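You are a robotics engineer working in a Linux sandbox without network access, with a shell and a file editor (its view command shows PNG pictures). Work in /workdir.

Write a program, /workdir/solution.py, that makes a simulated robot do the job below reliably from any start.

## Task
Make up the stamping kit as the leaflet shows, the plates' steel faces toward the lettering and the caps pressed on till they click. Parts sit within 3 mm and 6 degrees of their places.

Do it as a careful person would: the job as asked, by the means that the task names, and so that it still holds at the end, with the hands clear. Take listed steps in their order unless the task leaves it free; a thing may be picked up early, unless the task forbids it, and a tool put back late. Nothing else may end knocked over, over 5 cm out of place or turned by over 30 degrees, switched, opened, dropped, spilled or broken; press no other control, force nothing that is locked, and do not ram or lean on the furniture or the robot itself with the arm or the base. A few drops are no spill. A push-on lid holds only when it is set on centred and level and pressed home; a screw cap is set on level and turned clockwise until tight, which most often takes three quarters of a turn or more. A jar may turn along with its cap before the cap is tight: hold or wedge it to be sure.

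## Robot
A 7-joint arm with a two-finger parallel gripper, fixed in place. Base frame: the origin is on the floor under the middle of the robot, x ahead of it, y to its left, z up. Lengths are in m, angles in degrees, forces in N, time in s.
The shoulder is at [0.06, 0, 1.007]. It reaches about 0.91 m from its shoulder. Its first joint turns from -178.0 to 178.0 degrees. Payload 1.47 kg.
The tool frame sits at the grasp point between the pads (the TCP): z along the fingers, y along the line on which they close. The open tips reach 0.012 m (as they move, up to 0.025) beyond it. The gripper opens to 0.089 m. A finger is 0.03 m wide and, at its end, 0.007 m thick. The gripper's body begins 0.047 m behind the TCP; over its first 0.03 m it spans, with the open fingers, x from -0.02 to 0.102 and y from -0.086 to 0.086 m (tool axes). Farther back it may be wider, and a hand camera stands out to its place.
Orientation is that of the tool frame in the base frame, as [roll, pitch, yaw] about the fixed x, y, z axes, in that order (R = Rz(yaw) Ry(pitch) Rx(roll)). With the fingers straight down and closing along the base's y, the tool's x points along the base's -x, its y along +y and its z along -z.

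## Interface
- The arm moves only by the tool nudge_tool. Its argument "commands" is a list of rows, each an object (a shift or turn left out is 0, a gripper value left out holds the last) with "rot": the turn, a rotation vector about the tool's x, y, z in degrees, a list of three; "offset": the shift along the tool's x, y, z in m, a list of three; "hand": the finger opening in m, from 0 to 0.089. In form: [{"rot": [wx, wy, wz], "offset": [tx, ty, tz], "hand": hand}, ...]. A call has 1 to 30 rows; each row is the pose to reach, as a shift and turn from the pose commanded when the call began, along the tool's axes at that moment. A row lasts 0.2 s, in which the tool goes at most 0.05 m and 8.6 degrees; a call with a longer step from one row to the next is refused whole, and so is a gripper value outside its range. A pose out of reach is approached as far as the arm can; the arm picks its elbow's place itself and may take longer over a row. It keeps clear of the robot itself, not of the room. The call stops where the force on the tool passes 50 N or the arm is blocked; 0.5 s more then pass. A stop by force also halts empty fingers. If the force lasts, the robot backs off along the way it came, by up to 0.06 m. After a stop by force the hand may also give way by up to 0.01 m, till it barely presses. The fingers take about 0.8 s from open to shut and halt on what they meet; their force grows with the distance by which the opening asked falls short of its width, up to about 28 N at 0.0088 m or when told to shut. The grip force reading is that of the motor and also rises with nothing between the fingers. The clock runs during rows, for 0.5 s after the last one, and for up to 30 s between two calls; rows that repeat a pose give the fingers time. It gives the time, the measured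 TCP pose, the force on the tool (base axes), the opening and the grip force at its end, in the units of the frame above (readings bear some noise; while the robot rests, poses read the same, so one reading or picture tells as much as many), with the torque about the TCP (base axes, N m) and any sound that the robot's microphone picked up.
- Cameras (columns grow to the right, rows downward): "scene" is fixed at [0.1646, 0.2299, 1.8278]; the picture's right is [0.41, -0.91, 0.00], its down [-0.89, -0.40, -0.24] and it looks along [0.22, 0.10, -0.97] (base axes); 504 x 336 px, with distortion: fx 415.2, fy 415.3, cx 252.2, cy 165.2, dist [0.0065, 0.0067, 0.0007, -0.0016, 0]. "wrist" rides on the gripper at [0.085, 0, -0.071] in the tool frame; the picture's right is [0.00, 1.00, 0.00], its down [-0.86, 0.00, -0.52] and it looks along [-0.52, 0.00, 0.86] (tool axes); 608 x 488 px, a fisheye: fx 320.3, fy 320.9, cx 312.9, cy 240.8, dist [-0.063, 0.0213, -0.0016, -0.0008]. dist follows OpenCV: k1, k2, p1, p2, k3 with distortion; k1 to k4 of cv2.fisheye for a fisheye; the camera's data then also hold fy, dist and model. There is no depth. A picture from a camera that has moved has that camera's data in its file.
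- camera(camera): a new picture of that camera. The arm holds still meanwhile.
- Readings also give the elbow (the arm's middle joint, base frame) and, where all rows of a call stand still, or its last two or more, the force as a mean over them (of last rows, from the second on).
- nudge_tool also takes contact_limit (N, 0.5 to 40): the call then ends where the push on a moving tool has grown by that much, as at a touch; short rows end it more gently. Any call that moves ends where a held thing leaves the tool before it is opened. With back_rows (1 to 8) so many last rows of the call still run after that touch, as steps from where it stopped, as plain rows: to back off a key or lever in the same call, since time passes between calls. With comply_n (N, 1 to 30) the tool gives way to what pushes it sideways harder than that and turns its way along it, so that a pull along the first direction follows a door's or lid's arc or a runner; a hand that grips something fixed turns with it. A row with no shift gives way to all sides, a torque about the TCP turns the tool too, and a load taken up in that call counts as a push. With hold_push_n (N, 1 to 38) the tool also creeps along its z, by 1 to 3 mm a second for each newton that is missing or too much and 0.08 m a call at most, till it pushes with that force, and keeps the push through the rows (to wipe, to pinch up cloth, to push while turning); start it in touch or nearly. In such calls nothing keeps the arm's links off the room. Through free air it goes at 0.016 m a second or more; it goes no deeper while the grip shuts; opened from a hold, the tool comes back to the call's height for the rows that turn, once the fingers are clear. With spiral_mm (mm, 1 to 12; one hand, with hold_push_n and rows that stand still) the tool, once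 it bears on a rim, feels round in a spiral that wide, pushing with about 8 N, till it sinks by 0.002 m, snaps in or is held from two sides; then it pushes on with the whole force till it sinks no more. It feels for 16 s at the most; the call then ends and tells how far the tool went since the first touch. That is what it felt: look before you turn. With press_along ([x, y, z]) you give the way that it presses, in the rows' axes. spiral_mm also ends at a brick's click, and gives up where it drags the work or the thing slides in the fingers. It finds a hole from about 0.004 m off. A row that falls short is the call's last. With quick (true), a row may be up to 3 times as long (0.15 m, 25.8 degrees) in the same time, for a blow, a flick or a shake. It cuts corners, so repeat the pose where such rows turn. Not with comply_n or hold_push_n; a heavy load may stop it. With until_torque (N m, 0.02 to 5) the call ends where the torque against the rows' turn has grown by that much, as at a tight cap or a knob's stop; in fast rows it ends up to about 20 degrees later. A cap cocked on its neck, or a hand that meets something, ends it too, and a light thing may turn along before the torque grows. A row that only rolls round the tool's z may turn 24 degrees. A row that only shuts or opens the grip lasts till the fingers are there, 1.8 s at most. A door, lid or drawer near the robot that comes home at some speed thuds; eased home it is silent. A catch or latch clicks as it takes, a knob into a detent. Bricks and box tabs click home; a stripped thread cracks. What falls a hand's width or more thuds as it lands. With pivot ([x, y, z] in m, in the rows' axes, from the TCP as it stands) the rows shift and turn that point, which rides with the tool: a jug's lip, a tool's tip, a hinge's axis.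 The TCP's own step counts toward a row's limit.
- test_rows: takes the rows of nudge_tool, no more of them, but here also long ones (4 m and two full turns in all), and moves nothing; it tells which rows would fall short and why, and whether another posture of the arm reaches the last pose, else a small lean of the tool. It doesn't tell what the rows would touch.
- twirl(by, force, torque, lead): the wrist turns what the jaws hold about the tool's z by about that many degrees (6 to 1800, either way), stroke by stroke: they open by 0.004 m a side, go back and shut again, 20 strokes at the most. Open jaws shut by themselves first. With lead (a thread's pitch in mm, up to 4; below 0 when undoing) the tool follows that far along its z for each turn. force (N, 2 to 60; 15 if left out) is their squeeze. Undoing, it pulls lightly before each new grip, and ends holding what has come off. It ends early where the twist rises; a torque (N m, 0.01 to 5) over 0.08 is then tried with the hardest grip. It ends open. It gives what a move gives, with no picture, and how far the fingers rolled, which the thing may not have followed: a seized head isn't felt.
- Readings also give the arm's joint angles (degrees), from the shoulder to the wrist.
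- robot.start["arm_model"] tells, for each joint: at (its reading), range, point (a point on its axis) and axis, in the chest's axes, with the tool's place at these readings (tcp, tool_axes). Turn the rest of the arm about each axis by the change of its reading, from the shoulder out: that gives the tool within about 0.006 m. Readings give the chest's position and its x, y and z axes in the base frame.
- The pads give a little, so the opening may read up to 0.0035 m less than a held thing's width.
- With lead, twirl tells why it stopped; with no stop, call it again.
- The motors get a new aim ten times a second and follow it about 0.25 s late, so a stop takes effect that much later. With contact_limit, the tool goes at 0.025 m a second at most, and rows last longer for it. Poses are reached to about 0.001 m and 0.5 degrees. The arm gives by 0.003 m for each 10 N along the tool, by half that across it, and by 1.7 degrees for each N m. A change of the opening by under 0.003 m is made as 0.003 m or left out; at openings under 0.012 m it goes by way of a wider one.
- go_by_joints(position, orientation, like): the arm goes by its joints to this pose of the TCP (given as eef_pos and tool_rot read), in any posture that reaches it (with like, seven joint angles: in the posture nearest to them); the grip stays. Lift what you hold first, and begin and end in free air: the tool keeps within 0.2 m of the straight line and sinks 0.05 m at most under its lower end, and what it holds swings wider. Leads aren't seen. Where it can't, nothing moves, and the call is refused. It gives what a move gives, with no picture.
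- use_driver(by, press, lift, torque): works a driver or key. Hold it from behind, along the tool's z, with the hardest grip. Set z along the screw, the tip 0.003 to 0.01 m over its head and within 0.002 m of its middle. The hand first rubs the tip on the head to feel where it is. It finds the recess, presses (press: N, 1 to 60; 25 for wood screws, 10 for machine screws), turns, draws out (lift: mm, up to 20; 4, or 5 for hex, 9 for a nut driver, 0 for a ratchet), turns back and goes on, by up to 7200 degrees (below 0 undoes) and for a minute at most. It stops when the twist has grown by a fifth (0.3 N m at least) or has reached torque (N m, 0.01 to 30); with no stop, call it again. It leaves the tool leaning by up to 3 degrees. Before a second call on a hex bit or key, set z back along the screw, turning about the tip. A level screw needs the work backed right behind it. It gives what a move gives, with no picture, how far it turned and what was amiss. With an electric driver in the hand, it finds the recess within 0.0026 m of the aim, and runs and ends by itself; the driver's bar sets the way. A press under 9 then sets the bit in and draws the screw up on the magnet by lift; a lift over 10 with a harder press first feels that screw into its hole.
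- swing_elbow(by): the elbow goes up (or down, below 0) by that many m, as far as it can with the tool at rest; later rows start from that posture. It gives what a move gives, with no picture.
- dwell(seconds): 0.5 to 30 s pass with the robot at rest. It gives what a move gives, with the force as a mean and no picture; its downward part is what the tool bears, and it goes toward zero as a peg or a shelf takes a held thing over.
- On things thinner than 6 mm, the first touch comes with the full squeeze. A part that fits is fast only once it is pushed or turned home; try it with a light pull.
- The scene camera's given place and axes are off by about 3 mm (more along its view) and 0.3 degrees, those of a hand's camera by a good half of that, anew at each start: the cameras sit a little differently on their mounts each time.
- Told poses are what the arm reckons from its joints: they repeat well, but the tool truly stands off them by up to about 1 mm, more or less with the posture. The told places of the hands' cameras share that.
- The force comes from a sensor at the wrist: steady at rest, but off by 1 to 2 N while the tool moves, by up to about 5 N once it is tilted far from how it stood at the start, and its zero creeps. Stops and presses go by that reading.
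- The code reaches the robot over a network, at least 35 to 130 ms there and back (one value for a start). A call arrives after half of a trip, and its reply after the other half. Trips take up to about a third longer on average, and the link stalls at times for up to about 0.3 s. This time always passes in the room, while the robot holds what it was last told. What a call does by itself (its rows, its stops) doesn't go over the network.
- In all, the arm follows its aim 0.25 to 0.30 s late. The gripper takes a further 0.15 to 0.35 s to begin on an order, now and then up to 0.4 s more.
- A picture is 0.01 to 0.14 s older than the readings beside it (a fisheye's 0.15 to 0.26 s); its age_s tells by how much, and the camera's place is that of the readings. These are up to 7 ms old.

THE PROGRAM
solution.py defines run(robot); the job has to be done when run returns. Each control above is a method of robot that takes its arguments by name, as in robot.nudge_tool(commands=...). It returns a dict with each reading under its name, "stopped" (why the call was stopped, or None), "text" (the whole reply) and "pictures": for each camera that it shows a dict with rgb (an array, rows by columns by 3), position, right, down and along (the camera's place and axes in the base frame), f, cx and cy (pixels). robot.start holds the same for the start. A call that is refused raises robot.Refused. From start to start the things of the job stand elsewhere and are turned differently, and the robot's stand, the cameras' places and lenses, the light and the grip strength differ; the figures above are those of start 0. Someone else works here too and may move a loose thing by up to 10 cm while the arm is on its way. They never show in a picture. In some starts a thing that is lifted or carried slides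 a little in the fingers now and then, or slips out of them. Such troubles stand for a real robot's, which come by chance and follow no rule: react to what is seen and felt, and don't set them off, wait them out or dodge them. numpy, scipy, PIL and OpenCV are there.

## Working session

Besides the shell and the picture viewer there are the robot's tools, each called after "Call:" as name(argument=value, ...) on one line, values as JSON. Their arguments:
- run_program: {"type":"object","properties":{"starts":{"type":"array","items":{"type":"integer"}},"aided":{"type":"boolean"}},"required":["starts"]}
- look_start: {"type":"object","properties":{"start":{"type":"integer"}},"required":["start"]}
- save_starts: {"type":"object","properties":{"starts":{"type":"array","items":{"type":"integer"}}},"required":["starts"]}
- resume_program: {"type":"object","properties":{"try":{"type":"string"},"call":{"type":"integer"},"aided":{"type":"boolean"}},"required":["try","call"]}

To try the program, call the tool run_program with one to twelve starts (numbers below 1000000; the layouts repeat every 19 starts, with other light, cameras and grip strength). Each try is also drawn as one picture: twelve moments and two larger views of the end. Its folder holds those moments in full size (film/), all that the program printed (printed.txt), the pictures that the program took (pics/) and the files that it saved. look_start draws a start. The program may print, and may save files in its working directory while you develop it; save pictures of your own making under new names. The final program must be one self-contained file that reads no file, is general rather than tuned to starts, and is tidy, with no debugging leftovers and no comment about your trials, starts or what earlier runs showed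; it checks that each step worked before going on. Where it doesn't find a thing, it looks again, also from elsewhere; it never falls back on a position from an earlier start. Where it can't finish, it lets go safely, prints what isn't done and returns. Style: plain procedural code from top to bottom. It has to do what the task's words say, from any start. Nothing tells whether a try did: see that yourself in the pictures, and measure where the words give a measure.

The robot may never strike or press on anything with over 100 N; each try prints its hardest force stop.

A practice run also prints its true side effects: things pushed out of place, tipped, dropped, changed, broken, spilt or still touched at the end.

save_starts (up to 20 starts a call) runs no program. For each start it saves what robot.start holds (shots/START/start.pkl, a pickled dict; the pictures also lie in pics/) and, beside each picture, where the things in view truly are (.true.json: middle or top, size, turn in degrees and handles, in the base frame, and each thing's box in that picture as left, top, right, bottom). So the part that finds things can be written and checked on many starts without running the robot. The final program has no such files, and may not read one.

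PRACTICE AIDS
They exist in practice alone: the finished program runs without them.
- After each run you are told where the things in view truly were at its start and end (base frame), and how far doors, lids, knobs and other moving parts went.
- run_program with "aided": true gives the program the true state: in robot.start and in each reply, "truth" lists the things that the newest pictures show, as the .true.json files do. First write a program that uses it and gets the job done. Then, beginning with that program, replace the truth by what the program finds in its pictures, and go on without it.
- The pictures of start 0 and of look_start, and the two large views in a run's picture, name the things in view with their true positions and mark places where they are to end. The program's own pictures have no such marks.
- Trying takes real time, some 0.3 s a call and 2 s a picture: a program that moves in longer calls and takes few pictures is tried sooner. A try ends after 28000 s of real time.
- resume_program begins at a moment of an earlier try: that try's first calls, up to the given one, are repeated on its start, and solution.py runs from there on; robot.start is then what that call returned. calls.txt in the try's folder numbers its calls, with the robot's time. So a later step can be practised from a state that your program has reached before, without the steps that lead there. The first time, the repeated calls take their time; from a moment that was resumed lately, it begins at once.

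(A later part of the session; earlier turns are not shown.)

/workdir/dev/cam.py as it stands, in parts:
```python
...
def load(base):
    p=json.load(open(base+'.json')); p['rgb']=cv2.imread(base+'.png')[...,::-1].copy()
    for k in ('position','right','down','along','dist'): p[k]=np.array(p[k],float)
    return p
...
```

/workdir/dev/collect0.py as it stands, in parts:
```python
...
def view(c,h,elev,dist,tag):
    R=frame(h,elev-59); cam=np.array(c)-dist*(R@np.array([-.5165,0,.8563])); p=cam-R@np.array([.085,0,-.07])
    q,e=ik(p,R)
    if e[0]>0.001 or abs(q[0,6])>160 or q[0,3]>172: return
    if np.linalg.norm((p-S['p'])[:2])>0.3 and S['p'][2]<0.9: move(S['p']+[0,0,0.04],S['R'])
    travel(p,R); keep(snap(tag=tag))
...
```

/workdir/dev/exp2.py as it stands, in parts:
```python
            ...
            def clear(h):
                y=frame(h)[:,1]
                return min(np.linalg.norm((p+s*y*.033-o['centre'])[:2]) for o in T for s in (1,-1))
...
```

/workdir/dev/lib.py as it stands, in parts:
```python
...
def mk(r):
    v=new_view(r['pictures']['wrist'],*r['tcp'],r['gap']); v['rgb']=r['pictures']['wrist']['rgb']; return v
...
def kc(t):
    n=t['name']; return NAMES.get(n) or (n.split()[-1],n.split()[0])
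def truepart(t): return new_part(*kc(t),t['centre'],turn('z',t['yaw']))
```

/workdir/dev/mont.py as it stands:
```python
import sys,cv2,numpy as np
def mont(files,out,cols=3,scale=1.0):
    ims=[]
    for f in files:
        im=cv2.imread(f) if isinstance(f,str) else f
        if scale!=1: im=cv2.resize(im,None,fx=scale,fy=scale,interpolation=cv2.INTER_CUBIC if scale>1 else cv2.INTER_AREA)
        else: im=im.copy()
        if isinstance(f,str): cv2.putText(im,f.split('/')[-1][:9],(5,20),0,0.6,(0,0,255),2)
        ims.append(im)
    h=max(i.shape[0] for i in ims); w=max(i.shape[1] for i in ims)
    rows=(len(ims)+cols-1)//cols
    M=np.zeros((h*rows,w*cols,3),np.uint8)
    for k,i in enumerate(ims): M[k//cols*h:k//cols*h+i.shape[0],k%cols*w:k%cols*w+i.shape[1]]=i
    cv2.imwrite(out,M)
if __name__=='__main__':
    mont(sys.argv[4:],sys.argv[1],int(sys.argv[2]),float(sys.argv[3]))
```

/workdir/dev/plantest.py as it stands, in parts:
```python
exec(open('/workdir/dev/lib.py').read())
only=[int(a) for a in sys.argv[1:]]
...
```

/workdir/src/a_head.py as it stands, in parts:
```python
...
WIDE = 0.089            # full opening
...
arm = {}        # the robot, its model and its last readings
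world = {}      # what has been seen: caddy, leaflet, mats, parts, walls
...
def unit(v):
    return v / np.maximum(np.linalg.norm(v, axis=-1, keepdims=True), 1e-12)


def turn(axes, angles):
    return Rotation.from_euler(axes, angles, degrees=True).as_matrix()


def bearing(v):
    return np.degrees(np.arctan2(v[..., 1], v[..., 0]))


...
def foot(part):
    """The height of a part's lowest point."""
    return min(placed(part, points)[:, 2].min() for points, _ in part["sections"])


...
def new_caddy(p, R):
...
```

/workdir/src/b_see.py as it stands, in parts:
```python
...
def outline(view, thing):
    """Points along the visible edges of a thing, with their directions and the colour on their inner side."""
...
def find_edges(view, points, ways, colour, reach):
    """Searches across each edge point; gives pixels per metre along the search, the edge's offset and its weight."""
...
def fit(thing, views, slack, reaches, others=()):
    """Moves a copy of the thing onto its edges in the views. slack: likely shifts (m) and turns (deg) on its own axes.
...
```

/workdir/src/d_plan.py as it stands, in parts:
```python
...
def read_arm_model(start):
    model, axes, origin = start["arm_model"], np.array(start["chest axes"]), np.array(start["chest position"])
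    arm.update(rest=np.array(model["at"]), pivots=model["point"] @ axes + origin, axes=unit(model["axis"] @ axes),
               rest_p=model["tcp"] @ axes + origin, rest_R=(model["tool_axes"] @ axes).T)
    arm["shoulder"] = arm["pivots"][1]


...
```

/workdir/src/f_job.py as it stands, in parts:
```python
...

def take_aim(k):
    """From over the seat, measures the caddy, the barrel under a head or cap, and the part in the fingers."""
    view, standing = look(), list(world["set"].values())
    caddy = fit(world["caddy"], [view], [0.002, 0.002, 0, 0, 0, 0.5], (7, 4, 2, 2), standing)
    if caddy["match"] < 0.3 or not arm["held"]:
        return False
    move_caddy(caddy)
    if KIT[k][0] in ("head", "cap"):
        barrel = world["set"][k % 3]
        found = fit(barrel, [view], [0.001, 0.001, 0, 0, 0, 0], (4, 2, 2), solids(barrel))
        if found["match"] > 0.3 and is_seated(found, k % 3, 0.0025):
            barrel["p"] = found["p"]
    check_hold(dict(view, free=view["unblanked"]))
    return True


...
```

```bash
cd /workdir; cat >> dev/lib.py <<'E'
def runlogs(pat,only=None):
    """new-style logs: yields start, entries"""
    for d in sorted(glob.glob('/workdir/runs/'+pat),key=lambda d:int(d.split('start')[1])):
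        s=int(d.split('start')[1])
        if only and s not in only: continue
        L=pickle.load(open(d+'/log.pkl','rb')); world.clear(); arm.clear()
        st=pickle.load(open('/workdir/shots/%d/start.pkl'%(s%19),'rb')); read_arm_model(st); arm.update(held=None,gap=WIDE)
        world.update(table=0.74, set={}, parts=[], rack=[], mats=[], heaps=[], surveys=0)
        yield s,L
def tcaddy(r): return [t for t in r['truth'] if 'caddy' in t['name']][0]
def true_near(T,part):
    c=[t for t in T if kc(t)==(part['kind'],part['colour'])]
    return min(c,key=lambda t:np.linalg.norm(part['p']-t['centre'])) if c else None
E
cat > dev/caltest.py <<'E'
exec(open('/workdir/dev/lib.py').read())
import inspect as _i
def fingers(view):
    g = WIDE / 2 - 0.0001
    lines = [((0.0101, g, 0.00844), (-0.0119, g, 0.00844)), ((-0.0145, g, 0.0045), (-0.0145, g, -0.0245)),
             ((0.0136, g + 0.0057, 0.00996), (0.0136, g + 0.0033, 0.00996)),
             ((0.0151, g + 0.0075, -0.0045), (0.0151, g + 0.0075, 0.0055)),
             ((0.0071, g + 0.0145, -0.0225), (0.0071, g + 0.0145, -0.0085))]
    points = np.vstack([np.linspace(a, b, 10) for a, b in lines])
    ways = -np.repeat([unit(np.subtract(b, a)) for a, b in lines], 10, 0)
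    return {"p": view["p"], "R": view["R"],"edges": (np.vstack([points, points * [1, -1, 1]]), np.vstack([ways, ways * [-1, 1, -1]]))}
def remount(v,m):
    v['eye']=v['eye0']+v['R']@m[:3]; v['axes']=v['axes0']@Rotation.from_rotvec(v['R']@m[3:]).as_matrix().T
def mk2(r,m):
    world['mount']=np.zeros(3); v=mk(r); v['eye0']=v['eye'].copy(); v['axes0']=v['axes'].copy(); remount(v,m); return v
def bundle(views,caddy,m,wf,nf=3):
    prior=np.r_[np.full(3,1/.0017**2),np.full(3,1/np.radians(.17)**2),1,1,1,1]
    for reach in (3,2,2,2):
        rows=[]
        for i,v in enumerate(views):
            remount(v,m)
            for thing,own in [(caddy,1)]+[(fingers(v),0)]*(i<nf):
                for P,ways,c in outline(v,thing):
                    sl,off,w,vis=find_edges(v,P,ways,c,reach); vis=vis|(own==0)
                    rows.append(np.c_[-sl@v['R'],-np.cross(P-v['eye'],sl)@v['R'],own*sl,own*np.cross(P-caddy['p'],sl)[:,2],off,w*(1 if own else wf)][vis])
        rows=np.vstack(rows); A,b=rows[:,:10],rows[:,10]; x=np.zeros(10)
        for sc in (.6,.4,.25,.2):
            w=rows[:,11]/(1+((b-A@x)/(sc*reach+.2))**2)
            x=np.linalg.solve(A.T*w@A+np.diag(prior),A.T*w@b-prior*np.r_[m,np.zeros(4)])
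        m=m+x[:6]; caddy=dict(caddy,p=caddy['p']+x[6:9],R=turn('z',np.degrees(x[9]))@caddy['R'])
    return m,caddy
ALL={}
for s,L in runlogs('01[12]_*'):
    if s in (10,): continue
    W=[r for c,r in L if c=='world'][0]; n=[c for c,r in L].index('world')
    m0=np.r_[W['mount'],0,0,0]
    V=[mk2(r,m0) for c,r in L[:n]][::-1]
    res={}
    for name,(m,cad) in {'old':(m0,W['caddy']),'b1':bundle(V,W['caddy'],m0,1),'b.2':bundle(V,W['caddy'],m0,.2),'b5':bundle(V,W['caddy'],m0,5)}.items():
        E=[];P=[]
        for c,r in L:
            if c.endswith('take_aim'):
                t=tcaddy(r); v=mk2(r,m); h=r['held']; R=r['tcp'][1]
                car=dict(h,p=r['tcp'][0]+R@h['p'],R=R@h['R'])
                T=[truepart(u) for u in r['truth'] if u['name'].split()[-1] in('barrel','head','cap','polish','plate','scraper') and u['centre'][2]>.77 and np.linalg.norm(np.subtract(u['centre'],t['centre']))<.17]
                c0=new_caddy([*t['centre'][:2],cad['p'][2]],turn('z',t['yaw']))
                f=fit(c0,[v],[.002,.002,0,0,0,.5],(5,3,2,2),T+[car])
                E.append(np.r_[(f['p']-t['centre'])[:2]*1e3,bearing(R[:,0])])
            if c.endswith('pick') and r['tcp'][1][2,2]<-.99:
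                v=mk2(r,m); T=[u for u in r['truth'] if u['name'].split()[-1] in('barrel','head','cap','polish') and u['tilt']==0 and np.linalg.norm((u['centre']-r['tcp'][0])[:2])<.01]
                if T:
                    q=truepart(T[0]); q['p'][2]=(.74 if foot(q)<.744 else .748)+q['size'][2]/2+cad['p'][2]-.755
                    f=fit(q,[v],[.002,.002,0,0,0,0],(5,3,2,2)); P.append(((f['p']-T[0]['centre'])@r['tcp'][1]*1e3)[:2])
        E=np.array(E); h=np.radians(E[:,2]); c,sn=np.cos(h),np.sin(h); o=np.ones(len(E))
        A=np.r_[np.c_[o,0*o,c,sn],np.c_[0*o,o,sn,-c]]; b=np.r_[E[:,0],E[:,1]]
        x=np.linalg.solve(A.T@A+np.diag([1/.09*.1,1/.09*.1,1e-3,1e-3]),A.T@b)
        print(s,name,'m',m[:3]*1e3,np.degrees(m[3:]),'z %.1f'%((cad['p'][2]-.755)*1e3),'aim bias',x[2:],'res %.2f'%np.std(b-A@x),'pick',np.mean(P,0),np.std(P,0))
        ALL.setdefault(name,[]).append(np.r_[(cad['p'][2]-.755)*1e3,x[2:],np.mean(P,0),x[2]-np.mean(P,0)[0]])
for k,v in ALL.items(): print(k,'z aimx aimy pickx picky relx: mean',np.mean(v,0),'sd',np.std(v,0))
E
python3 dev/caltest.py | grep -E "old|b1|mean"
```

```text
0 old m [ 0.67  1.67 -2.67] [0. 0. 0.] z 0.1 aim bias [-1.03  0.1 ] res 0.45 pick [-0.52  0.46] [0.67 0.29]
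0 b1 m [-0.65  1.3  -2.94] [-0.18  0.42 -0.13] z -1.0 aim bias [-1.3   0.66] res 0.43 pick [-1.23  0.69] [0.68 0.3 ]
1 old m [-1.51  1.49 -1.19] [0. 0. 0.] z 0.0 aim bias [-0.21 -0.62] res 0.26 pick [-0.69 -0.46] [0.49 0.25]
1 b1 m [-2.82  0.69 -1.19] [-0.34  0.29 -0.06] z -0.3 aim bias [-0.63 -0.27] res 0.28 pick [-1.3  -0.37] [0.48 0.25]
5 old m [-0.67 -0.48 -3.02] [0. 0. 0.] z -1.4 aim bias [-0.29 -0.46] res 0.32 pick [-1.96  0.31] [1.31 0.4 ]
5 b1 m [-1.93 -0.33 -2.45] [-0.09  0.09  0.14] z -0.8 aim bias [-0.71  0.15] res 0.18 pick [-2.31  0.5 ] [1.32 0.39]
13 old m [ 0.01 -1.26 -3.68] [0. 0. 0.] z 0.9 aim bias [-0.13  0.3 ] res 0.22 pick [-0.91  0.51] [0.45 0.36]
13 b1 m [-0.86 -1.58 -3.56] [-0.17  0.29  0.16] z -0.2 aim bias [-0.52  0.27] res 0.25 pick [-1.45  0.38] [0.44 0.36]
14 old m [-0.15  0.61 -1.58] [0. 0. 0.] z 0.5 aim bias [-0.85 -0.93] res 0.32 pick [-1.4  -0.41] [1.38 0.48]
14 b1 m [-0.86  0.89 -1.47] [-0.22  0.29  0.12] z -0.4 aim bias [-0.75 -0.19] res 0.36 pick [-1.63  0.2 ] [1.39 0.5 ]
16 old m [ 0.03  1.46 -3.44] [0. 0. 0.] z 1.5 aim bias [ 0.04 -0.37] res 0.54 pick [-0.01 -0.36] [0.41 0.34]
16 b1 m [-1.33  1.17 -3.16] [ 0.06  0.41 -0.22] z 0.1 aim bias [-0.28 -0.47] res 0.42 pick [-0.7  -0.48] [0.43 0.33]
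18 old m [ 2.17 -2.15 -5.98] [0. 0. 0.] z -0.1 aim bias [-0.18  0.1 ] res 0.48 pick [-0.74 -0.06] [0.52 0.3 ]
18 b1 m [ 1.68 -2.4  -5.77] [-0.1   0.07  0.04] z -0.2 aim bias [-0.36  0.07] res 0.44 pick [-0.85 -0.15] [0.52 0.29]
old z aimx aimy pickx picky relx: mean [ 0.23 -0.38 -0.27 -0.89 -0.    0.51] sd [0.85 0.37 0.42 0.58 0.39 0.62]
b1 z aimx aimy pickx picky relx: mean [-0.39 -0.65  0.03 -1.35  0.11  0.7 ] sd [0.35 0.31 0.35 0.49 0.42 0.48]
b.2 z aimx aimy pickx picky relx: mean [-1.31 -0.4   0.16 -0.96  0.21  0.56] sd [0.48 0.31 0.3  0.51 0.38 0.48]
b5 z aimx aimy pickx picky relx: mean [-0.06 -0.58 -0.01 -1.33  0.07  0.76] sd [0.35 0.31 0.37 0.47 0.43 0.5 ]
```

```bash
cd /workdir && wc -l src/*.py dev/*.py && cat src/a_head.py src/b_see.py
```

```text
   192 src/a_head.py
   171 src/b_see.py
   214 src/c_find.py
   222 src/d_plan.py
   158 src/e_move.py
   304 src/f_job.py
    62 dev/calib0.py
    59 dev/caltest.py
    31 dev/cam.py
   116 dev/collect0.py
     5 dev/data.py
   147 dev/exp1.py
   171 dev/exp2.py
    36 dev/explib.py
    22 dev/fing0.py
    48 dev/fing1.py
   123 dev/hooks.py
    60 dev/kin0.py
    44 dev/lib.py
    16 dev/mont.py
    25 dev/plantest.py
    18 dev/posetest.py
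    28 dev/profile.py
    55 dev/samples.py
    15 dev/scat.py
    23 dev/survtest.py
    12 dev/tab.py
    34 dev/tune.py
  2411 total
"""Makes up the stamping kit: finds the parts with the hand camera and sets them into the caddy."""
import cv2
import numpy as np
from scipy import ndimage
from scipy.spatial.transform import Rotation

UP = np.array([0.0, 0.0, 1.0])
TIP = 0.0245            # reach of the nearly shut finger tips beyond the TCP
WIDE = 0.089            # full opening
CAMERA = np.array([0.085, 0.0, -0.070])     # hand camera in the tool frame
CAMERA_AXIS = np.array([-0.517, 0.0, 0.856])

# Sizes of the kit's things. Round parts: sections of (colour, [(height, radius), ...]); None is the part's own colour.
CADDY = np.array([0.304, 0.160, 0.030])
DEPTH = 0.016           # of the caddy's holes and slots
LEAFLET = np.array([0.420, 0.003, 0.297])
LEAFLET_LEAN = 30.0
MAT = 0.008
FLAT = {"plate": np.array([0.125, 0.003, 0.074]), "scraper": np.array([0.080, 0.002, 0.050])}
ROUND = {
    "barrel": [(None, [(0, 0.0162), (0.001, 0.017), (0.0324, 0.017)]), ("steel", [(0.0324, 0.017), (0.040, 0.015)])],
    "head": [(None, [(0, 0.0115), (0.010, 0.0115)]),
             (None, [(0.010, 0.0136), (0.0186, 0.0136), (0.0225, 0.0117), (0.025, 0.006)])],
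    "cap": [(None, [(0, 0.0181), (0.028, 0.0181)])],
    "polish": [(None, [(0, 0.0105), (0.002, 0.0133), (0.0264, 0.0133), (0.031, 0.010), (0.0317, 0.007)]),
               ("black", [(0.0317, 0.0076), (0.058, 0.0076)])],
}

# The leaflet's steps in order: kind, colour and place in the caddy's frame (x to the holes' end, lettering on -y).
KIT = [("barrel", "teal", 0.0241, 0.042), ("barrel", "purple", 0.0743, 0.042), ("barrel", "pink", 0.1243, 0.042),
       ("head", "rose", 0.0241, 0.042), ("head", "rose", 0.0743, 0.042), ("head", "rose", 0.1243, 0.042),
       ("cap", "white", 0.0241, 0.042), ("cap", "white", 0.0743, 0.042), ("cap", "white", 0.1243, 0.042),
       ("polish", "white", 0.0043, -0.042), ("polish", "gold", 0.0454, -0.042),
       ("polish", "red", 0.0864, -0.042), ("polish", "green", 0.1274, -0.042),
       ("plate", "blue", -0.075, 0.060), ("plate", "gold", -0.075, 0.028), ("plate", "red", -0.075, -0.0043),
       ("scraper", "orange", -0.090, -0.0466)]
OPENING = {"barrel": 0.0183, "polish": 0.0148, "plate": (0.0641, 0.0026), "scraper": (0.0416, 0.002)}

# For each kind: how high it sits over the holes' floor, how far it sinks in, and for seating it the height of the
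# finger tips over its foot and its width there.
SEATING = {"barrel": (0, DEPTH, 0.020, 0.034), "head": (0.030, 0.010, 0.0115, 0.027), "cap": (0.032, 0.023, 0.008, 0.036),
           "polish": (0, DEPTH, 0.036, 0.015), "plate": (0, DEPTH, 0.058, 0.003), "scraper": (0, DEPTH, 0.034, 0.002)}
# Heights and widths at which a round part can be held at any angle.
WAISTS = {"barrel": [(0.019, 0.034)], "head": [(0.0143, 0.027)], "cap": [(0.015, 0.036)],
          "polish": [(0.018, 0.027), (0.045, 0.015)]}
# The hand behind the fingers as boxes (centre, size) in the tool frame: palm, body, plug, camera, strut and wrist.
HAND = [((0, 0, -0.065), (0.048, 0.104, 0.036)), ((0, 0, -0.130), (0.080, 0.104, 0.100)),
        ((-0.046, 0, -0.101), (0.032, 0.050, 0.046)), ((0.091, 0, -0.083), (0.042, 0.034, 0.040)),
        ((0.060, 0, -0.112), (0.060, 0.030, 0.040)), ((0, 0, -0.260), (0.130, 0.130, 0.160))]
JOINTS = np.array([[-170, -110, -170, 12, -110, 12, -152], [170, 110, 170, 170, 110, 165, 152]])    # working range

# Colours as log(red/green), log(blue/green), log(brightness); then the spreads: along a direction (degrees) of the
# first two, across it, and of the brightness.
COLOURS = {
    "table": (0.22, -0.39, 4.85, -62, 0.060, 0.020, 0.30),
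    "mat": (0.08, 0.12, 4.95, 70, 0.035, 0.020, 0.30),
    "caddy": (0.25, -0.22, 4.55, -48, 0.090, 0.022, 0.28),
    "black": (0.12, -0.04, 3.50, -65, 0.130, 0.070, 0.28),
    "grey": (0.04, -0.06, 4.40, -55, 0.055, 0.025, 0.30),
    "white": (0.05, -0.08, 5.25, -55, 0.055, 0.022, 0.28),
    "rose": (0.22, -0.08, 5.20, -30, 0.055, 0.035, 0.25),
    "pink": (0.60, 0.15, 4.70, -70, 0.100, 0.085, 0.28),
    "teal": (-0.72, 0.03, 4.40, 3, 0.280, 0.050, 0.30),
    "purple": (0.47, 0.67, 4.35, 55, 0.200, 0.060, 0.30),
    "red": (1.20, 0.18, 4.25, 17, 0.270, 0.130, 0.30),
    "green": (-0.47, -0.47, 4.15, 42, 0.250, 0.080, 0.30),
    "gold": (0.36, -1.50, 4.60, -88, 0.400, 0.070, 0.35),
    "blue": (-0.33, 0.67, 4.40, -55, 0.200, 0.090, 0.30),
    "orange": (0.82, -0.80, 4.70, -65, 0.180, 0.060, 0.30),
}

CELL = 0.004            # of the grid on which the table is mapped
GRID = np.dstack(np.meshgrid(np.arange(-0.3, 1.2, CELL), np.arange(-1.0, 1.2, CELL), indexing="ij"))

arm = {}        # the robot, its model and its last readings
world = {}      # what has been seen: caddy, leaflet, mats, parts, walls


# ---------------------------------------------------------------- geometry

def unit(v):
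    return v / np.maximum(np.linalg.norm(v, axis=-1, keepdims=True), 1e-12)


def turn(axes, angles):
    return Rotation.from_euler(axes, angles, degrees=True).as_matrix()


def bearing(v):
    return np.degrees(np.arctan2(v[..., 1], v[..., 0]))


def angle(a, b):
    return np.degrees(np.arccos(np.clip(np.sum(a * b, -1), -1, 1)))


def tool_frame(heading, lean=0.0):
    """Fingers down with the camera on the side of heading; lean swings the tips toward that side."""
    return turn("yz", np.stack(np.broadcast_arrays(-lean, heading), -1)) @ np.diag([1.0, -1.0, -1.0])


def turn_between(a, b):
    """The turn from frame a to frame b as a rotation vector on a's axes, in degrees."""
    return Rotation.from_matrix(np.swapaxes(a, -1, -2) @ b).as_rotvec(degrees=True)


def combinations(*choices):
    return np.array(np.meshgrid(*choices, indexing="ij"), float).reshape(len(choices), -1)


def block(p, R, size, **more):
    return {"p": np.array(p, float), "R": R, "size": np.array(size, float), **more}


def corners(size):
    return (np.indices((2, 2, 2)).reshape(3, -1).T - 0.5) * size


def placed(thing, points):
    return thing["p"] + points @ thing["R"].T


def foot(part):
    """The height of a part's lowest point."""
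    return min(placed(part, points)[:, 2].min() for points, _ in part["sections"])


def tilt(part):
    return angle(part["R"][:, 2], UP)


def ring(radius, height, count=32):
    a = np.arange(count) * 2 * np.pi / count
    return np.c_[radius * np.cos(a), radius * np.sin(a), np.full(count, height)]


def new_part(kind, colour, p, R):
    """A part with its outline as convex sections, each a point cloud with a colour."""
    if kind in FLAT:
        return block(p, R, FLAT[kind], kind=kind, colour=colour, sections=[(corners(FLAT[kind]), colour)])
    height, radius = np.max([point for _, profile in ROUND[kind] for point in profile], 0)
    sections = [(np.vstack([ring(r, h - height / 2) for h, r in profile]), own or colour) for own, profile in ROUND[kind]]
    return block(p, R, [2 * radius, 2 * radius, height], kind=kind, colour=colour, sections=sections)


def new_caddy(p, R):
    sections = [(corners(CADDY), "caddy")]
    for kind, _, x, y in KIT:
        if kind in OPENING:
            rim = corners([*OPENING[kind], 0])[::2] * 2 if kind in FLAT else ring(OPENING[kind], 0)
            sections.append((rim + [x, y, CADDY[2] / 2], "dark"))
    return block(p, R, CADDY, sections=sections)


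def tip_reach(gap):
    return -0.030 + np.sqrt(0.055 ** 2 - (gap / 2 - 0.009) ** 2)


def finger_blocks(gap):
    """Pads, their backings and the links of both fingers, in the tool frame."""
    g, tip = gap / 2, tip_reach(gap)
    blocks = []
    for side in (1, -1):
        blocks.append(block([0, side * (g + 0.0037), tip - 0.020], np.eye(3), [0.032, 0.0074, 0.040]))
        blocks.append(block([0, side * (g + 0.011), tip - 0.033], np.eye(3), [0.016, 0.007, 0.034]))
        knuckle, root = np.array([0, side * (g + 0.016), tip - 0.044]), np.array([0, side * 0.040, -0.062])
        blocks.append(block(knuckle, np.eye(3), [0.030, 0.022, 0.020]))
        blocks.append(block((knuckle + root) / 2 + [0, side * 0.010, -0.006], np.eye(3), [0.030, 0.040, 0.030]))
    return blocks


def spacing(thing, places):
    """Signed distance of places (x, y) from the footprint of a thing."""
    R, size = thing["R"], thing["size"]
    way = unit(R[:2, 2] if thing.get("kind") in ROUND and abs(R[2, 2]) < 0.999 else R[:2, 0])
    axes = np.array([way, [-way[1], way[0]]]).T
    beyond = abs((places - thing["p"][:2]) @ axes) - abs(axes.T @ R[:2]) @ size / 2
    return np.linalg.norm(np.maximum(beyond, 0), axis=-1) + np.minimum(beyond.max(-1), 0)


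def hidden(points, eye, things):
    """Which points have one of the things' boxes between them and the eye."""
    covered, things = np.zeros(len(points), bool), list(things)
    if len(things) and len(points):
        frames, half = np.array([t["R"] for t in things]), np.array([t["size"] for t in things])[:, None] / 2
        start = (eye - np.array([t["p"] for t in things]))[:, None] @ frames
        way = (points - eye) @ frames + 1e-12
        near, far = (-half - start) / way, (half - start) / way
        enter, leave = np.minimum(near, far).max(2), np.maximum(near, far).min(2)
        covered = ((enter < leave) & (enter < 0.985) & (leave > 0)).any(0)
    return covered


# ---------------------------------------------------------------- pictures

def project(view, points):
    d = (points - view["eye"]) @ view["axes"].T
    r = np.hypot(d[..., 0], d[..., 1]) + 1e-12
    t = np.minimum(np.arctan2(r, d[..., 2]), 1.4)
    return d[..., :2] * (t * np.polyval(view["lens"], t * t) / r)[..., None] * view["f"] + view["centre"]


def sample(image, pixels):
    flat = pixels.reshape(len(pixels), -1, 2).astype(np.float32)
    return cv2.remap(image, flat, None, cv2.INTER_LINEAR).reshape(pixels.shape[:-1] + image.shape[2:])


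def features(rgb):
    x = rgb + 10.0
    return np.stack([np.log(x[..., 0] / x[..., 1]), np.log(x[..., 2] / x[..., 1]), np.log(x.mean(-1))], -1)


def balance(rgb, gain, tint):
    """Channel gains that give the table and the mats their usual brightness and, with tint, their usual colour."""
    pixels = rgb[::4, ::4].reshape(-1, 3)
    usual = np.array([COLOURS["table"][:3], COLOURS["mat"][:3]])
    for width in (0.08, 0.06, 0.04, 0.03, 0.03, 0.02, 0.02) if tint else (0.03, 0.03):
        miss = features(pixels * gain)[:, None] - usual
        weight = np.exp(-0.5 * ((miss / [width, width, 0.5]) ** 2).sum(2)) * [1, 4]
        u, v, light = (miss * weight[..., None]).sum((0, 1)) / (weight.sum() + 100)
        gain = gain * np.exp(-light - tint * np.array([u, 0, v]))
    return gain


def new_view(picture, p, R, gap):
    """A picture of the hand camera with its balanced colours, their classes and the pixels that the hand leaves free."""
    axes = np.array([picture["right"], picture["down"], picture["along"]], float)
    view = {"eye": np.array(picture["position"]) + R @ world.get("mount", np.zeros(3)), "axes": axes, "p": p, "R": R,
            "f": np.array([picture["f"], picture["fy"]]), "centre": np.array([picture["cx"], picture["cy"]]),
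            "lens": np.r_[np.array(picture["dist"])[3::-1], 1.0]}
    raw = cv2.GaussianBlur(picture["rgb"].astype(np.float32), (0, 0), 0.7)
    rows, columns = np.indices(raw.shape[:2]) - view["centre"][::-1, None, None]
    free = ((np.hypot(rows, columns) < 1.02 * view["f"][0]) & (rows < 0.57 * view["f"][1])).astype(np.uint8)
    for piece in finger_blocks(gap):
        outline = project(view, p + placed(piece, corners(piece["size"])) @ R.T)
        cv2.fillConvexPoly(free, cv2.convexHull(outline.round().astype(np.int32)), 0)
    view["free"] = cv2.erode(free, np.ones((5, 5)), borderValue=0).astype(np.float32)
    gain = balance(raw * view["free"][..., None], world.get("gain", np.ones(3)), "gain" not in world)
    world.setdefault("gain", gain)
    rgb = raw * gain.astype(np.float32)
    grey = rgb.mean(2, keepdims=True)
    view["image"] = np.dstack([grey, 2 * (rgb[..., ::2] - rgb[..., 1:2])])
    x, likely = features(rgb), {}
    for name, (u, v, light, way, along, across, spread) in COLOURS.items():
        miss = (x - np.float32([u, v, light])) @ np.float32(turn("z", way) / [along, across, spread])
        likely[name] = (1 + (miss ** 2).sum(2) / 6) ** -4.5 / (along * across * spread) ** 0.5
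    total = sum(likely.values()) + 1e-3
    glare = np.clip((raw.max(2) - 240) / 10, 0, 1)
    view["is"] = {name: value / total * (1 - glare) for name, value in likely.items()}
    view["is"]["white"] += glare * np.clip((raw.min(2) - 215) / 20, 0, 1)
    for name in ("rose", "gold"):
        view["is"][name] += 0.45 * glare
    view["is"]["rose"] += 0.3 * view["is"]["caddy"]
    view["is"]["ground"] = view["is"]["table"] + view["is"]["mat"]
    view["is"]["steel"] = view["is"]["white"] + view["is"]["grey"] + view["is"]["black"]
    return view


def hulls(view, thing):
    """Each section's silhouette as a loop of points in space, the nearest section first."""
    found = []
    for points, colour in thing["sections"]:
        points = placed(thing, points)
        ahead = unit(unit(points - view["eye"]).mean(0))
        right = unit(np.cross([0.36, 0.48, 0.8], ahead))
        d = (points - view["eye"]) @ np.array([right, np.cross(ahead, right), ahead]).T
        order = cv2.convexHull(np.float32(1000 * d[:, :2] / np.maximum(d[:, 2:], 1e-3)), returnPoints=False)[:, 0]
        found.append((np.linalg.norm(points.mean(0) - view["eye"]), points[order], colour))
    return [entry[1:] for entry in sorted(found, key=lambda entry: entry[0])]


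def outline(view, thing):
    """Points along the visible edges of a thing, with their directions and the colour on their inner side."""
    if "edges" in thing:
        return [(placed(thing, thing["edges"][0]), thing["edges"][1] @ thing["R"].T, "dark")]
    loops, edges = hulls(view, thing), []
    for k, (loop, colour) in enumerate(loops):
        way = np.roll(loop, -1, 0) - loop
        counts = np.ceil(np.linalg.norm(way, axis=1) / (0.004 if colour != "caddy" else 0.008)).astype(int)
        side = np.repeat(np.arange(len(loop)), counts)
        share = (np.arange(len(side)) - (np.cumsum(counts) - counts)[side] + 0.5) / counts[side]
        points, keep = loop[side] + share[:, None] * way[side], np.ones(len(side), bool)
        for j, (other, other_colour) in enumerate(loops):
            if "kind" in thing and (j < k or (j > k and other_colour == colour)):
                walls = unit(np.cross(other - view["eye"], np.roll(other, -1, 0) - other))
                keep &= ((points - view["eye"]) @ walls.T).min(1) < -0.0001
        edges.append((points[keep], unit(way[side][keep]), colour))
    return edges


def find_edges(view, points, ways, colour, reach):
    """Searches across each edge point; gives pixels per metre along the search, the edge's offset and its weight."""
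    pixels = project(view, points + 1e-4 * np.vstack([np.zeros(3), np.eye(3)])[:, None])
    slope = (pixels[1:] - pixels[0]).transpose(1, 2, 0) / 1e-4
    along = unit((slope @ ways[..., None])[..., 0])
    outward = along[:, ::-1] * [1, -1]
    steps = np.arange(-reach - 3, reach + 3.1, 0.5)
    line = pixels[0][:, None] + steps[:, None] * outward[:, None]
    image = (sample(view["image"], line + 0.7 * along[:, None]) + sample(view["image"], line - 0.7 * along[:, None])) / 2
    jump = image[:, 8:-4] - image[:, 4:-8]
    level = (image[:, 8:-4, 0] + image[:, 4:-8, 0]) / 2 + 30
    if colour == "dark":
        strength, fitting = np.maximum(jump[..., 0], 0), np.ones_like(level)
    else:
        own, ground = (ndimage.uniform_filter1d(sample(view["is"][name], line), 5, axis=1) for name in (colour, "ground"))
        strength = np.linalg.norm(jump, axis=2)
        fitting = own[:, 2:-10] - own[:, 10:-2]
        fitting += (ground[:, 10:-2] - ground[:, 2:-10]) * (0.1 + 0.4 * own[:, :-12] ** 0.25)
        fitting = np.clip(fitting + 0.1, 0.02, 1)
    steps, rows = steps[6:-6], np.arange(len(points))
    merit = np.sqrt(strength / level) * fitting * (1 - 0.3 * (steps / reach) ** 2)
    best = np.clip(merit.argmax(1), 2, len(steps) - 3)
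    best += strength[rows[:, None], best[:, None] + [-1, 0, 1]].argmax(1) - 1
    a, b, c = strength[rows[:, None], best[:, None] + [-1, 0, 1]].T
    offset = steps[best] + 0.5 * np.clip(0.5 * (a - c) / np.minimum(a - 2 * b + c, -1e-6), -1, 1)
    weight = np.clip(b / level[rows, best] / 0.12 - 0.2, 0, 1) * np.minimum(2 * fitting[rows, best], 1)
    return (outward[:, None] @ slope)[:, 0], offset, weight, sample(view["free"], pixels[0]) > 0.99


def fit(thing, views, slack, reaches, others=()):
    """Moves a copy of the thing onto its edges in the views. slack: likely shifts (m) and turns (deg) on its own axes.

    The copy's "match" is the share of its visible outline that lies on an edge, "seen" the count of visible points."""
    stiffness = 1 / (np.array(slack, float) * np.repeat([1, np.pi / 180], 3) + 1e-7) ** 2
    moved, x = dict(thing, match=0.0, seen=0), np.zeros(6)
    for reach in reaches:
        rows = []
        for view in views:
            for points, ways, colour in outline(view, moved):
                if len(points):
                    slope, offset, weight, visible = find_edges(view, points, ways, colour, reach)
                    visible = visible | ("edges" in thing)
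                    lever = np.cross(points - moved["p"], slope)
                    rows.append(np.c_[slope @ thing["R"], lever @ thing["R"], offset, weight][
                        visible & ~hidden(points, view["eye"], others)])
        rows = np.vstack(rows)
        if len(rows) < 8:
            return dict(moved, match=0.0, seen=0)
        slopes, offsets, step = rows[:, :6], rows[:, 6], np.zeros(6)
        for scale in (0.6, 0.4, 0.25, 0.2):
            weight = rows[:, 7] / (1 + ((offsets - slopes @ step) / (scale * reach + 0.2)) ** 2)
            step = np.linalg.solve(slopes.T * weight @ slopes + np.diag(stiffness),
                                   slopes.T * weight @ offsets - stiffness * x)
        x += step
        moved.update(p=thing["p"] + thing["R"] @ x[:3], R=thing["R"] @ Rotation.from_rotvec(x[3:]).as_matrix(),
                     match=np.mean(rows[:, 7] * np.exp(-((offsets - slopes @ step) / (0.5 * reach)) ** 2)), seen=len(rows))
    return moved


def calibrate(view):
    """Finds how the camera truly sits on the hand from the outline of the open fingers."""
    g = WIDE / 2 - 0.0001
    lines = [((0.0101, g, 0.00844), (-0.0119, g, 0.00844)), ((-0.0145, g, 0.0045), (-0.0145, g, -0.0245)),
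             ((0.0136, g + 0.0057, 0.00996), (0.0136, g + 0.0033, 0.00996)),
             ((0.0151, g + 0.0075, -0.0045), (0.0151, g + 0.0075, 0.0055)),
             ((0.0071, g + 0.0145, -0.0225), (0.0071, g + 0.0145, -0.0085))]
    points = np.vstack([np.linspace(a, b, 10) for a, b in lines])
    ways = -np.repeat([unit(np.subtract(b, a)) for a, b in lines], 10, 0)
    fingers = {"p": view["p"], "R": view["R"],
               "edges": (np.vstack([points, points * [1, -1, 1]]), np.vstack([ways, ways * [-1, 1, -1]]))}
    found = fit(fingers, [view], [0.004] * 3 + [0] * 3, (12, 8, 5, 3, 2, 2))
    return (view["p"] - found["p"]) @ view["R"], found["match"]
```

```bash
cd /workdir && cat src/c_find.py
```

```text
# ---------------------------------------------------------------- finding things

def frame_on(axis):
    side = unit(np.cross(axis, [0.6, 0.8, 0.0]) if abs(axis[2]) > 0.999 else np.cross(UP, axis))
    return np.array([np.cross(side, axis), side, axis]).T


def blob_centre(views, colour, guess):
    """The point where the lines of sight to the patch of that colour nearest to the guess meet."""
    offsets = np.array([(a, b) for a in range(-8, 9) for b in range(-8, 9) if a * a + b * b <= 64]) * 0.003
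    for _ in range(6):
        normal, pull = 0.02 * np.eye(3), np.zeros(3)
        for view in views:
            across = frame_on(unit(guess - view["eye"]))[:, :2]
            pixels = project(view, guess + offsets @ across.T)
            weight = sample(view["is"][colour], pixels) * sample(view["free"], pixels)
            normal += weight.mean() * across @ across.T
            pull += across @ (weight @ offsets) / len(weight)
        guess = guess + np.linalg.solve(normal, pull)
    return guess


def pose_round(kind, colour, guess, views, others):
    """Fits a round part that may stand, lie, lean or be upside down near the guess."""
    centre = blob_centre(views, colour, guess)
    scale = 0.2 / min(np.linalg.norm(view["eye"] - centre) for view in views)
    axes = [UP, -UP] + [turn("yz", [tilt, h]) @ UP for tilt, step in ((90, 45), (45, 60)) for h in range(0, 360, step)]
    tries = []
    for axis in axes if kind != "cap" else axes[:1] + axes[2:6] + axes[10:]:
        part = new_part(kind, colour, centre, frame_on(axis))
        part["p"] = centre + axis * {"polish": 0.013, "barrel": 0.005}.get(kind, 0)
        tries.append(fit(part, views, [0.006] * 3 + [20, 20, 0], [round(r * scale) + 2 for r in (9, 6, 3)], others))
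    tries.sort(key=lambda part: -part["match"])
    tries = [fit(part, views, [0.006] * 3 + [20, 20, 0], (5, 4, 3, 2, 2), others) for part in tries[:5]]
    best = max(tries, key=lambda part: part["match"])
    if kind == "cap" and best["R"][2, 2] < 0:
        best["R"] = frame_on(-best["R"][:, 2])
    for part in tries:
        for end in (UP, -UP):
            if angle(part["R"][:, 2], end) < 25:
                level = fit(dict(part, R=frame_on(end)), views, [0.006] * 3 + [0] * 3, (3, 2, 2), others)
                level["match"] += 0.15 if angle(part["R"][:, 2], end) < 11 else 0.04
                best = max(best, level, key=lambda part: part["match"])
    return best


def pose_flat(kind, colour, p, R, views, others):
    """Fits a plate or the scraper; its y axis then points to the coloured back, away from the steel face."""
    part = fit(new_part(kind, colour, p, R), views, [0.005, 0.005, 0.003, 3, 2, 5], (7, 5, 3, 2, 2), others)
    face = placed(part, np.array([(x, 0, z) for x in np.arange(-0.05, 0.051, 0.005) for z in (0.004, 0.010, 0.016)]))
    vote = 0.0
    for view in views:
        side = unit(view["eye"] - part["p"]) @ part["R"][:, 1]
        pixels = project(view, face)
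        visible = sample(view["free"], pixels) * ~hidden(face, view["eye"], others)
        vote += side * (abs(side) > 0.15) * visible @ (sample(view["is"][colour], pixels) - 0.5)
    if (vote if kind == "plate" else part["R"][:, 1] @ world["leaflet"]["R"][:, 1]) < 0:
        part["R"] = part["R"] @ turn("z", 180)
    return part


def floor_plan(views, height, colours):
    """For each cell of a level grid, how surely the views show each of the colours there."""
    cells = np.dstack([GRID, np.full(GRID.shape[:2], height)])
    sums, count = {name: 0.0 for name in colours}, 0.0
    for view in views:
        pixels = project(view, cells)
        weight = sample(view["free"], pixels) * np.clip(unit(view["eye"] - cells)[..., 2] - 0.35, 0, 1)
        count = count + weight
        for name in colours:
            sums[name] = sums[name] + weight * sample(view["is"][name], pixels)
    return {name: np.float32(total / (count + 0.05)) for name, total in sums.items()}


def best_fit(plan, zones, yaws):
    """The place and yaw at which a pattern of weighted rectangles (x0, x1, y0, y1, weight) suits the plan best."""
    span = np.arange(-62, 63) * CELL
    best = (-np.inf, None, None)
    for yaw in yaws:
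        x, y = np.moveaxis(np.dstack(np.meshgrid(span, span, indexing="ij")) @ turn("z", yaw)[:2, :2], 2, 0)
        kernel = 0.0
        for x0, x1, y0, y1, weight in zones:
            inside = (x >= x0) & (x <= x1) & (y >= y0) & (y <= y1)
            kernel = kernel + weight * inside / inside.sum()
        score = cv2.filter2D(plan, -1, np.float32(kernel), borderType=cv2.BORDER_CONSTANT)
        if score.max() > best[0]:
            best = (score.max(), GRID[np.unravel_index(score.argmax(), score.shape)], yaw)
    return best


def find_caddy(views):
    x, y, z = CADDY / 2
    plan = floor_plan(views, world["table"] + z, ["caddy"])["caddy"]
    _, centre, yaw = best_fit(plan, [(-x, x, -y, y, 1.7), (-x - 0.02, x + 0.02, -y - 0.02, y + 0.02, -1)], range(0, 180, 4))
    tries = [fit(new_caddy([*centre, world["table"] + z], turn("z", yaw + flip)), views, [0.02, 0.02, 0.01, 0, 0, 5],
                 (10, 7, 5, 3, 2, 2)) for flip in (0, 180)]
    return max(tries, key=lambda caddy: caddy["match"])


def find_leaflet(views):
    x, plan = LEAFLET[0] / 2, floor_plan(views, world["table"], ["white", "table"])
    zones = [(-x, x, 0, 0.04, 1), (-x, x, -0.03, 0, -1), (-x - 0.04, -x, -0.01, 0.03, -0.5), (x, x + 0.04, -0.01, 0.03, -0.5)]
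    near = np.linalg.norm(GRID - world["caddy"]["p"][:2], axis=2) < 0.6
    _, foot, yaw = best_fit((plan["white"] - plan["table"]) * near, zones, bearing(world["caddy"]["p"]) + np.arange(-160, -19, 4))
    R = turn("xz", [-LEAFLET_LEAN, yaw])
    leaflet = block([*foot, world["table"]] + R[:, 2] * LEAFLET[2] / 2, R, LEAFLET, sections=[(corners(LEAFLET), "white")])
    return fit(leaflet, views, [0.01, 0.01, 0.01, 1, 2, 3], (12, 8, 5, 3))


def blank_leaflet(views):
    """Takes the leaflet with its printed parts out of the views."""
    rim = placed(world["leaflet"], np.array([(x, 0, z) for x in np.linspace(-0.52, 0.52, 9) for z in (-0.5, 0.52)]) * LEAFLET)
    for view in views:
        cv2.fillConvexPoly(view["free"], cv2.convexHull(project(view, rim).round().astype(np.int32)), 0)


def find_mats(plan):
    """The lavender things as boxes: full rectangles are the flat mats, any other is a heap of cloth."""
    count, label = cv2.connectedComponents(cv2.morphologyEx(np.uint8(plan["mat"] > 0.3), cv2.MORPH_OPEN, np.ones((2, 2))))
    boxes = []
    for cells in sorted((GRID[label == k] for k in range(1, count)), key=len, reverse=True):
        if len(cells) * CELL ** 2 > 0.001 and all(spacing(box, cells.mean(0)) > 0 for box in boxes):
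            centre, size, yaw = cv2.minAreaRect(np.float32(cells))
            box = block([*centre, world["table"]], turn("z", yaw), [*np.add(size, CELL), 2 * MAT])
            if np.mean(plan["table"][spacing(box, GRID) < -CELL] > 0.6) > 0.04:
                box["size"] += [0.01, 0.01, 0.10]
            boxes.append(box)
    return boxes


def find_walls(views):
    """For each cell of the grid, its distance from the nearest wall."""
    plan = floor_plan(views, world["table"], ["white", "grey"])
    solid = cv2.morphologyEx(np.uint8(plan["white"] + plan["grey"] > 0.7), cv2.MORPH_OPEN, np.ones((18, 18)))
    solid[np.linalg.norm(GRID - arm["shoulder"][:2], axis=2) < 0.45] = 0
    return np.minimum(cv2.distanceTransform(1 - solid, cv2.DIST_L2, 5) * CELL, 1.0)


def best_views(views, point, others, count):
    """The nearest views in which the point is in plain sight."""
    def remoteness(view):
        pixels = project(view, point + corners(np.full(3, 0.02)))
        blocked = 1 - sample(view["free"], pixels).mean() + hidden(point[None], view["eye"], others)[0]
        return np.linalg.norm(view["eye"] - point) + 0.5 * blocked
    return sorted(views, key=remoteness)[:count]


def find_parts(views, wanted):
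    """Adds the wanted parts (kind, colour) that the views show to the world's loose parts."""
    plan = floor_plan(views, world["table"] + 0.022, {colour for _, colour in wanted})
    for kind, colour in sorted(set(wanted), key=lambda w: (["plate", "scraper", "barrel", "head", "cap", "polish"].index(w[0]), w)):
        others, found = world["parts"] + list(world["set"].values()), []
        if kind in FLAT:
            x, _, z = FLAT[kind] / 2
            tops = floor_plan(views, world["table"] + MAT + 2 * z - 0.004, [colour])[colour]
            _, centre, yaw = best_fit(tops, [(-x, x, -0.004, 0.004, 1.5), (-x - 0.02, x + 0.02, -0.016, 0.016, -1)], range(0, 180, 6))
            found = [pose_flat(kind, colour, [*centre, world["table"] + MAT + z], turn("z", yaw), views, others)]
        else:
            score = cv2.GaussianBlur(plan[colour], (0, 0), 1.5) - cv2.GaussianBlur(plan[colour], (0, 0), 8)
            score[(world["walls"] < 0.03) | (spacing(world["caddy"], GRID) < -0.012) * (colour == "rose")] = 0
            score[spacing(world["leaflet"], GRID) < 0.01] = 0
            for other in others:
                score[spacing(other, GRID) < 0.003] = 0
            for _ in range(wanted.count((kind, colour)) + 3):
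                if score.max() < 0.12 or sum(part["match"] > 0.6 for part in found) >= wanted.count((kind, colour)):
                    break
                guess = np.r_[GRID[np.unravel_index(score.argmax(), score.shape)], world["table"] + 0.022]
                score[np.linalg.norm(GRID - guess[:2], axis=2) < 0.025] = 0
                blockers = others + [world["caddy"]]
                found.append(pose_round(kind, colour, guess, best_views(views, guess, blockers, 3), blockers))
        room = wanted.count((kind, colour))
        for part in sorted(found, key=lambda part: -part["match"]):
            apart = all(np.linalg.norm(part["p"] - other["p"]) > 0.02 for other in world["parts"] + list(world["set"].values()))
            if room and apart and part["match"] > 0.3 and -0.005 < part["p"][2] - world["table"] < 0.08:
                world["parts"].append(part)
                room -= 1


def read_fixtures(views):
    """Finds the caddy, the leaflet and the walls."""
    caddy = find_caddy(views)
    if caddy["match"] < 0.3:
        return False
    move_caddy(caddy)
    world["leaflet"] = find_leaflet(views)
    blank_leaflet(views)
    world["walls"] = find_walls(views)
    return True


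def read_parts(views):
    """Finds the mats, the cloth, the rack and the parts that are neither set nor held."""
    blank_leaflet(views)
    plan = floor_plan(views, world["table"] + MAT / 2, ["table", "mat"])
    boxes = find_mats(plan)
    world["mats"], world["heaps"] = ([box for box in boxes if (box["size"][2] > 0.05) == tall] for tall in (False, True))
    world["bare"], world["parts"] = plan["table"] + plan["mat"], []
    wanted = [step[:2] for k, step in enumerate(KIT) if k not in world["set"]]
    if arm["held"]:
        wanted.remove((arm["held"]["kind"], arm["held"]["colour"]))
    find_parts(views, wanted)
    slots = [block([*part["p"][:2], world["table"] + MAT], part["R"], [0.150, 0.038, 2 * DEPTH])
             for part in world["parts"] if part["kind"] in FLAT]
    world["rack"] = slots + [old for old in world["rack"] if all(spacing(slot, old["p"][:2]) > 0 for slot in slots)]


def move_caddy(caddy):
    """Takes the caddy's new pose, and carries the parts that are set in it along."""
    for part in world["set"].values():
        part["p"] = placed(caddy, (part["p"] - world["caddy"]["p"]) @ world["caddy"]["R"])
        part["R"] = caddy["R"] @ world["caddy"]["R"].T @ part["R"]
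    world["caddy"] = caddy
```

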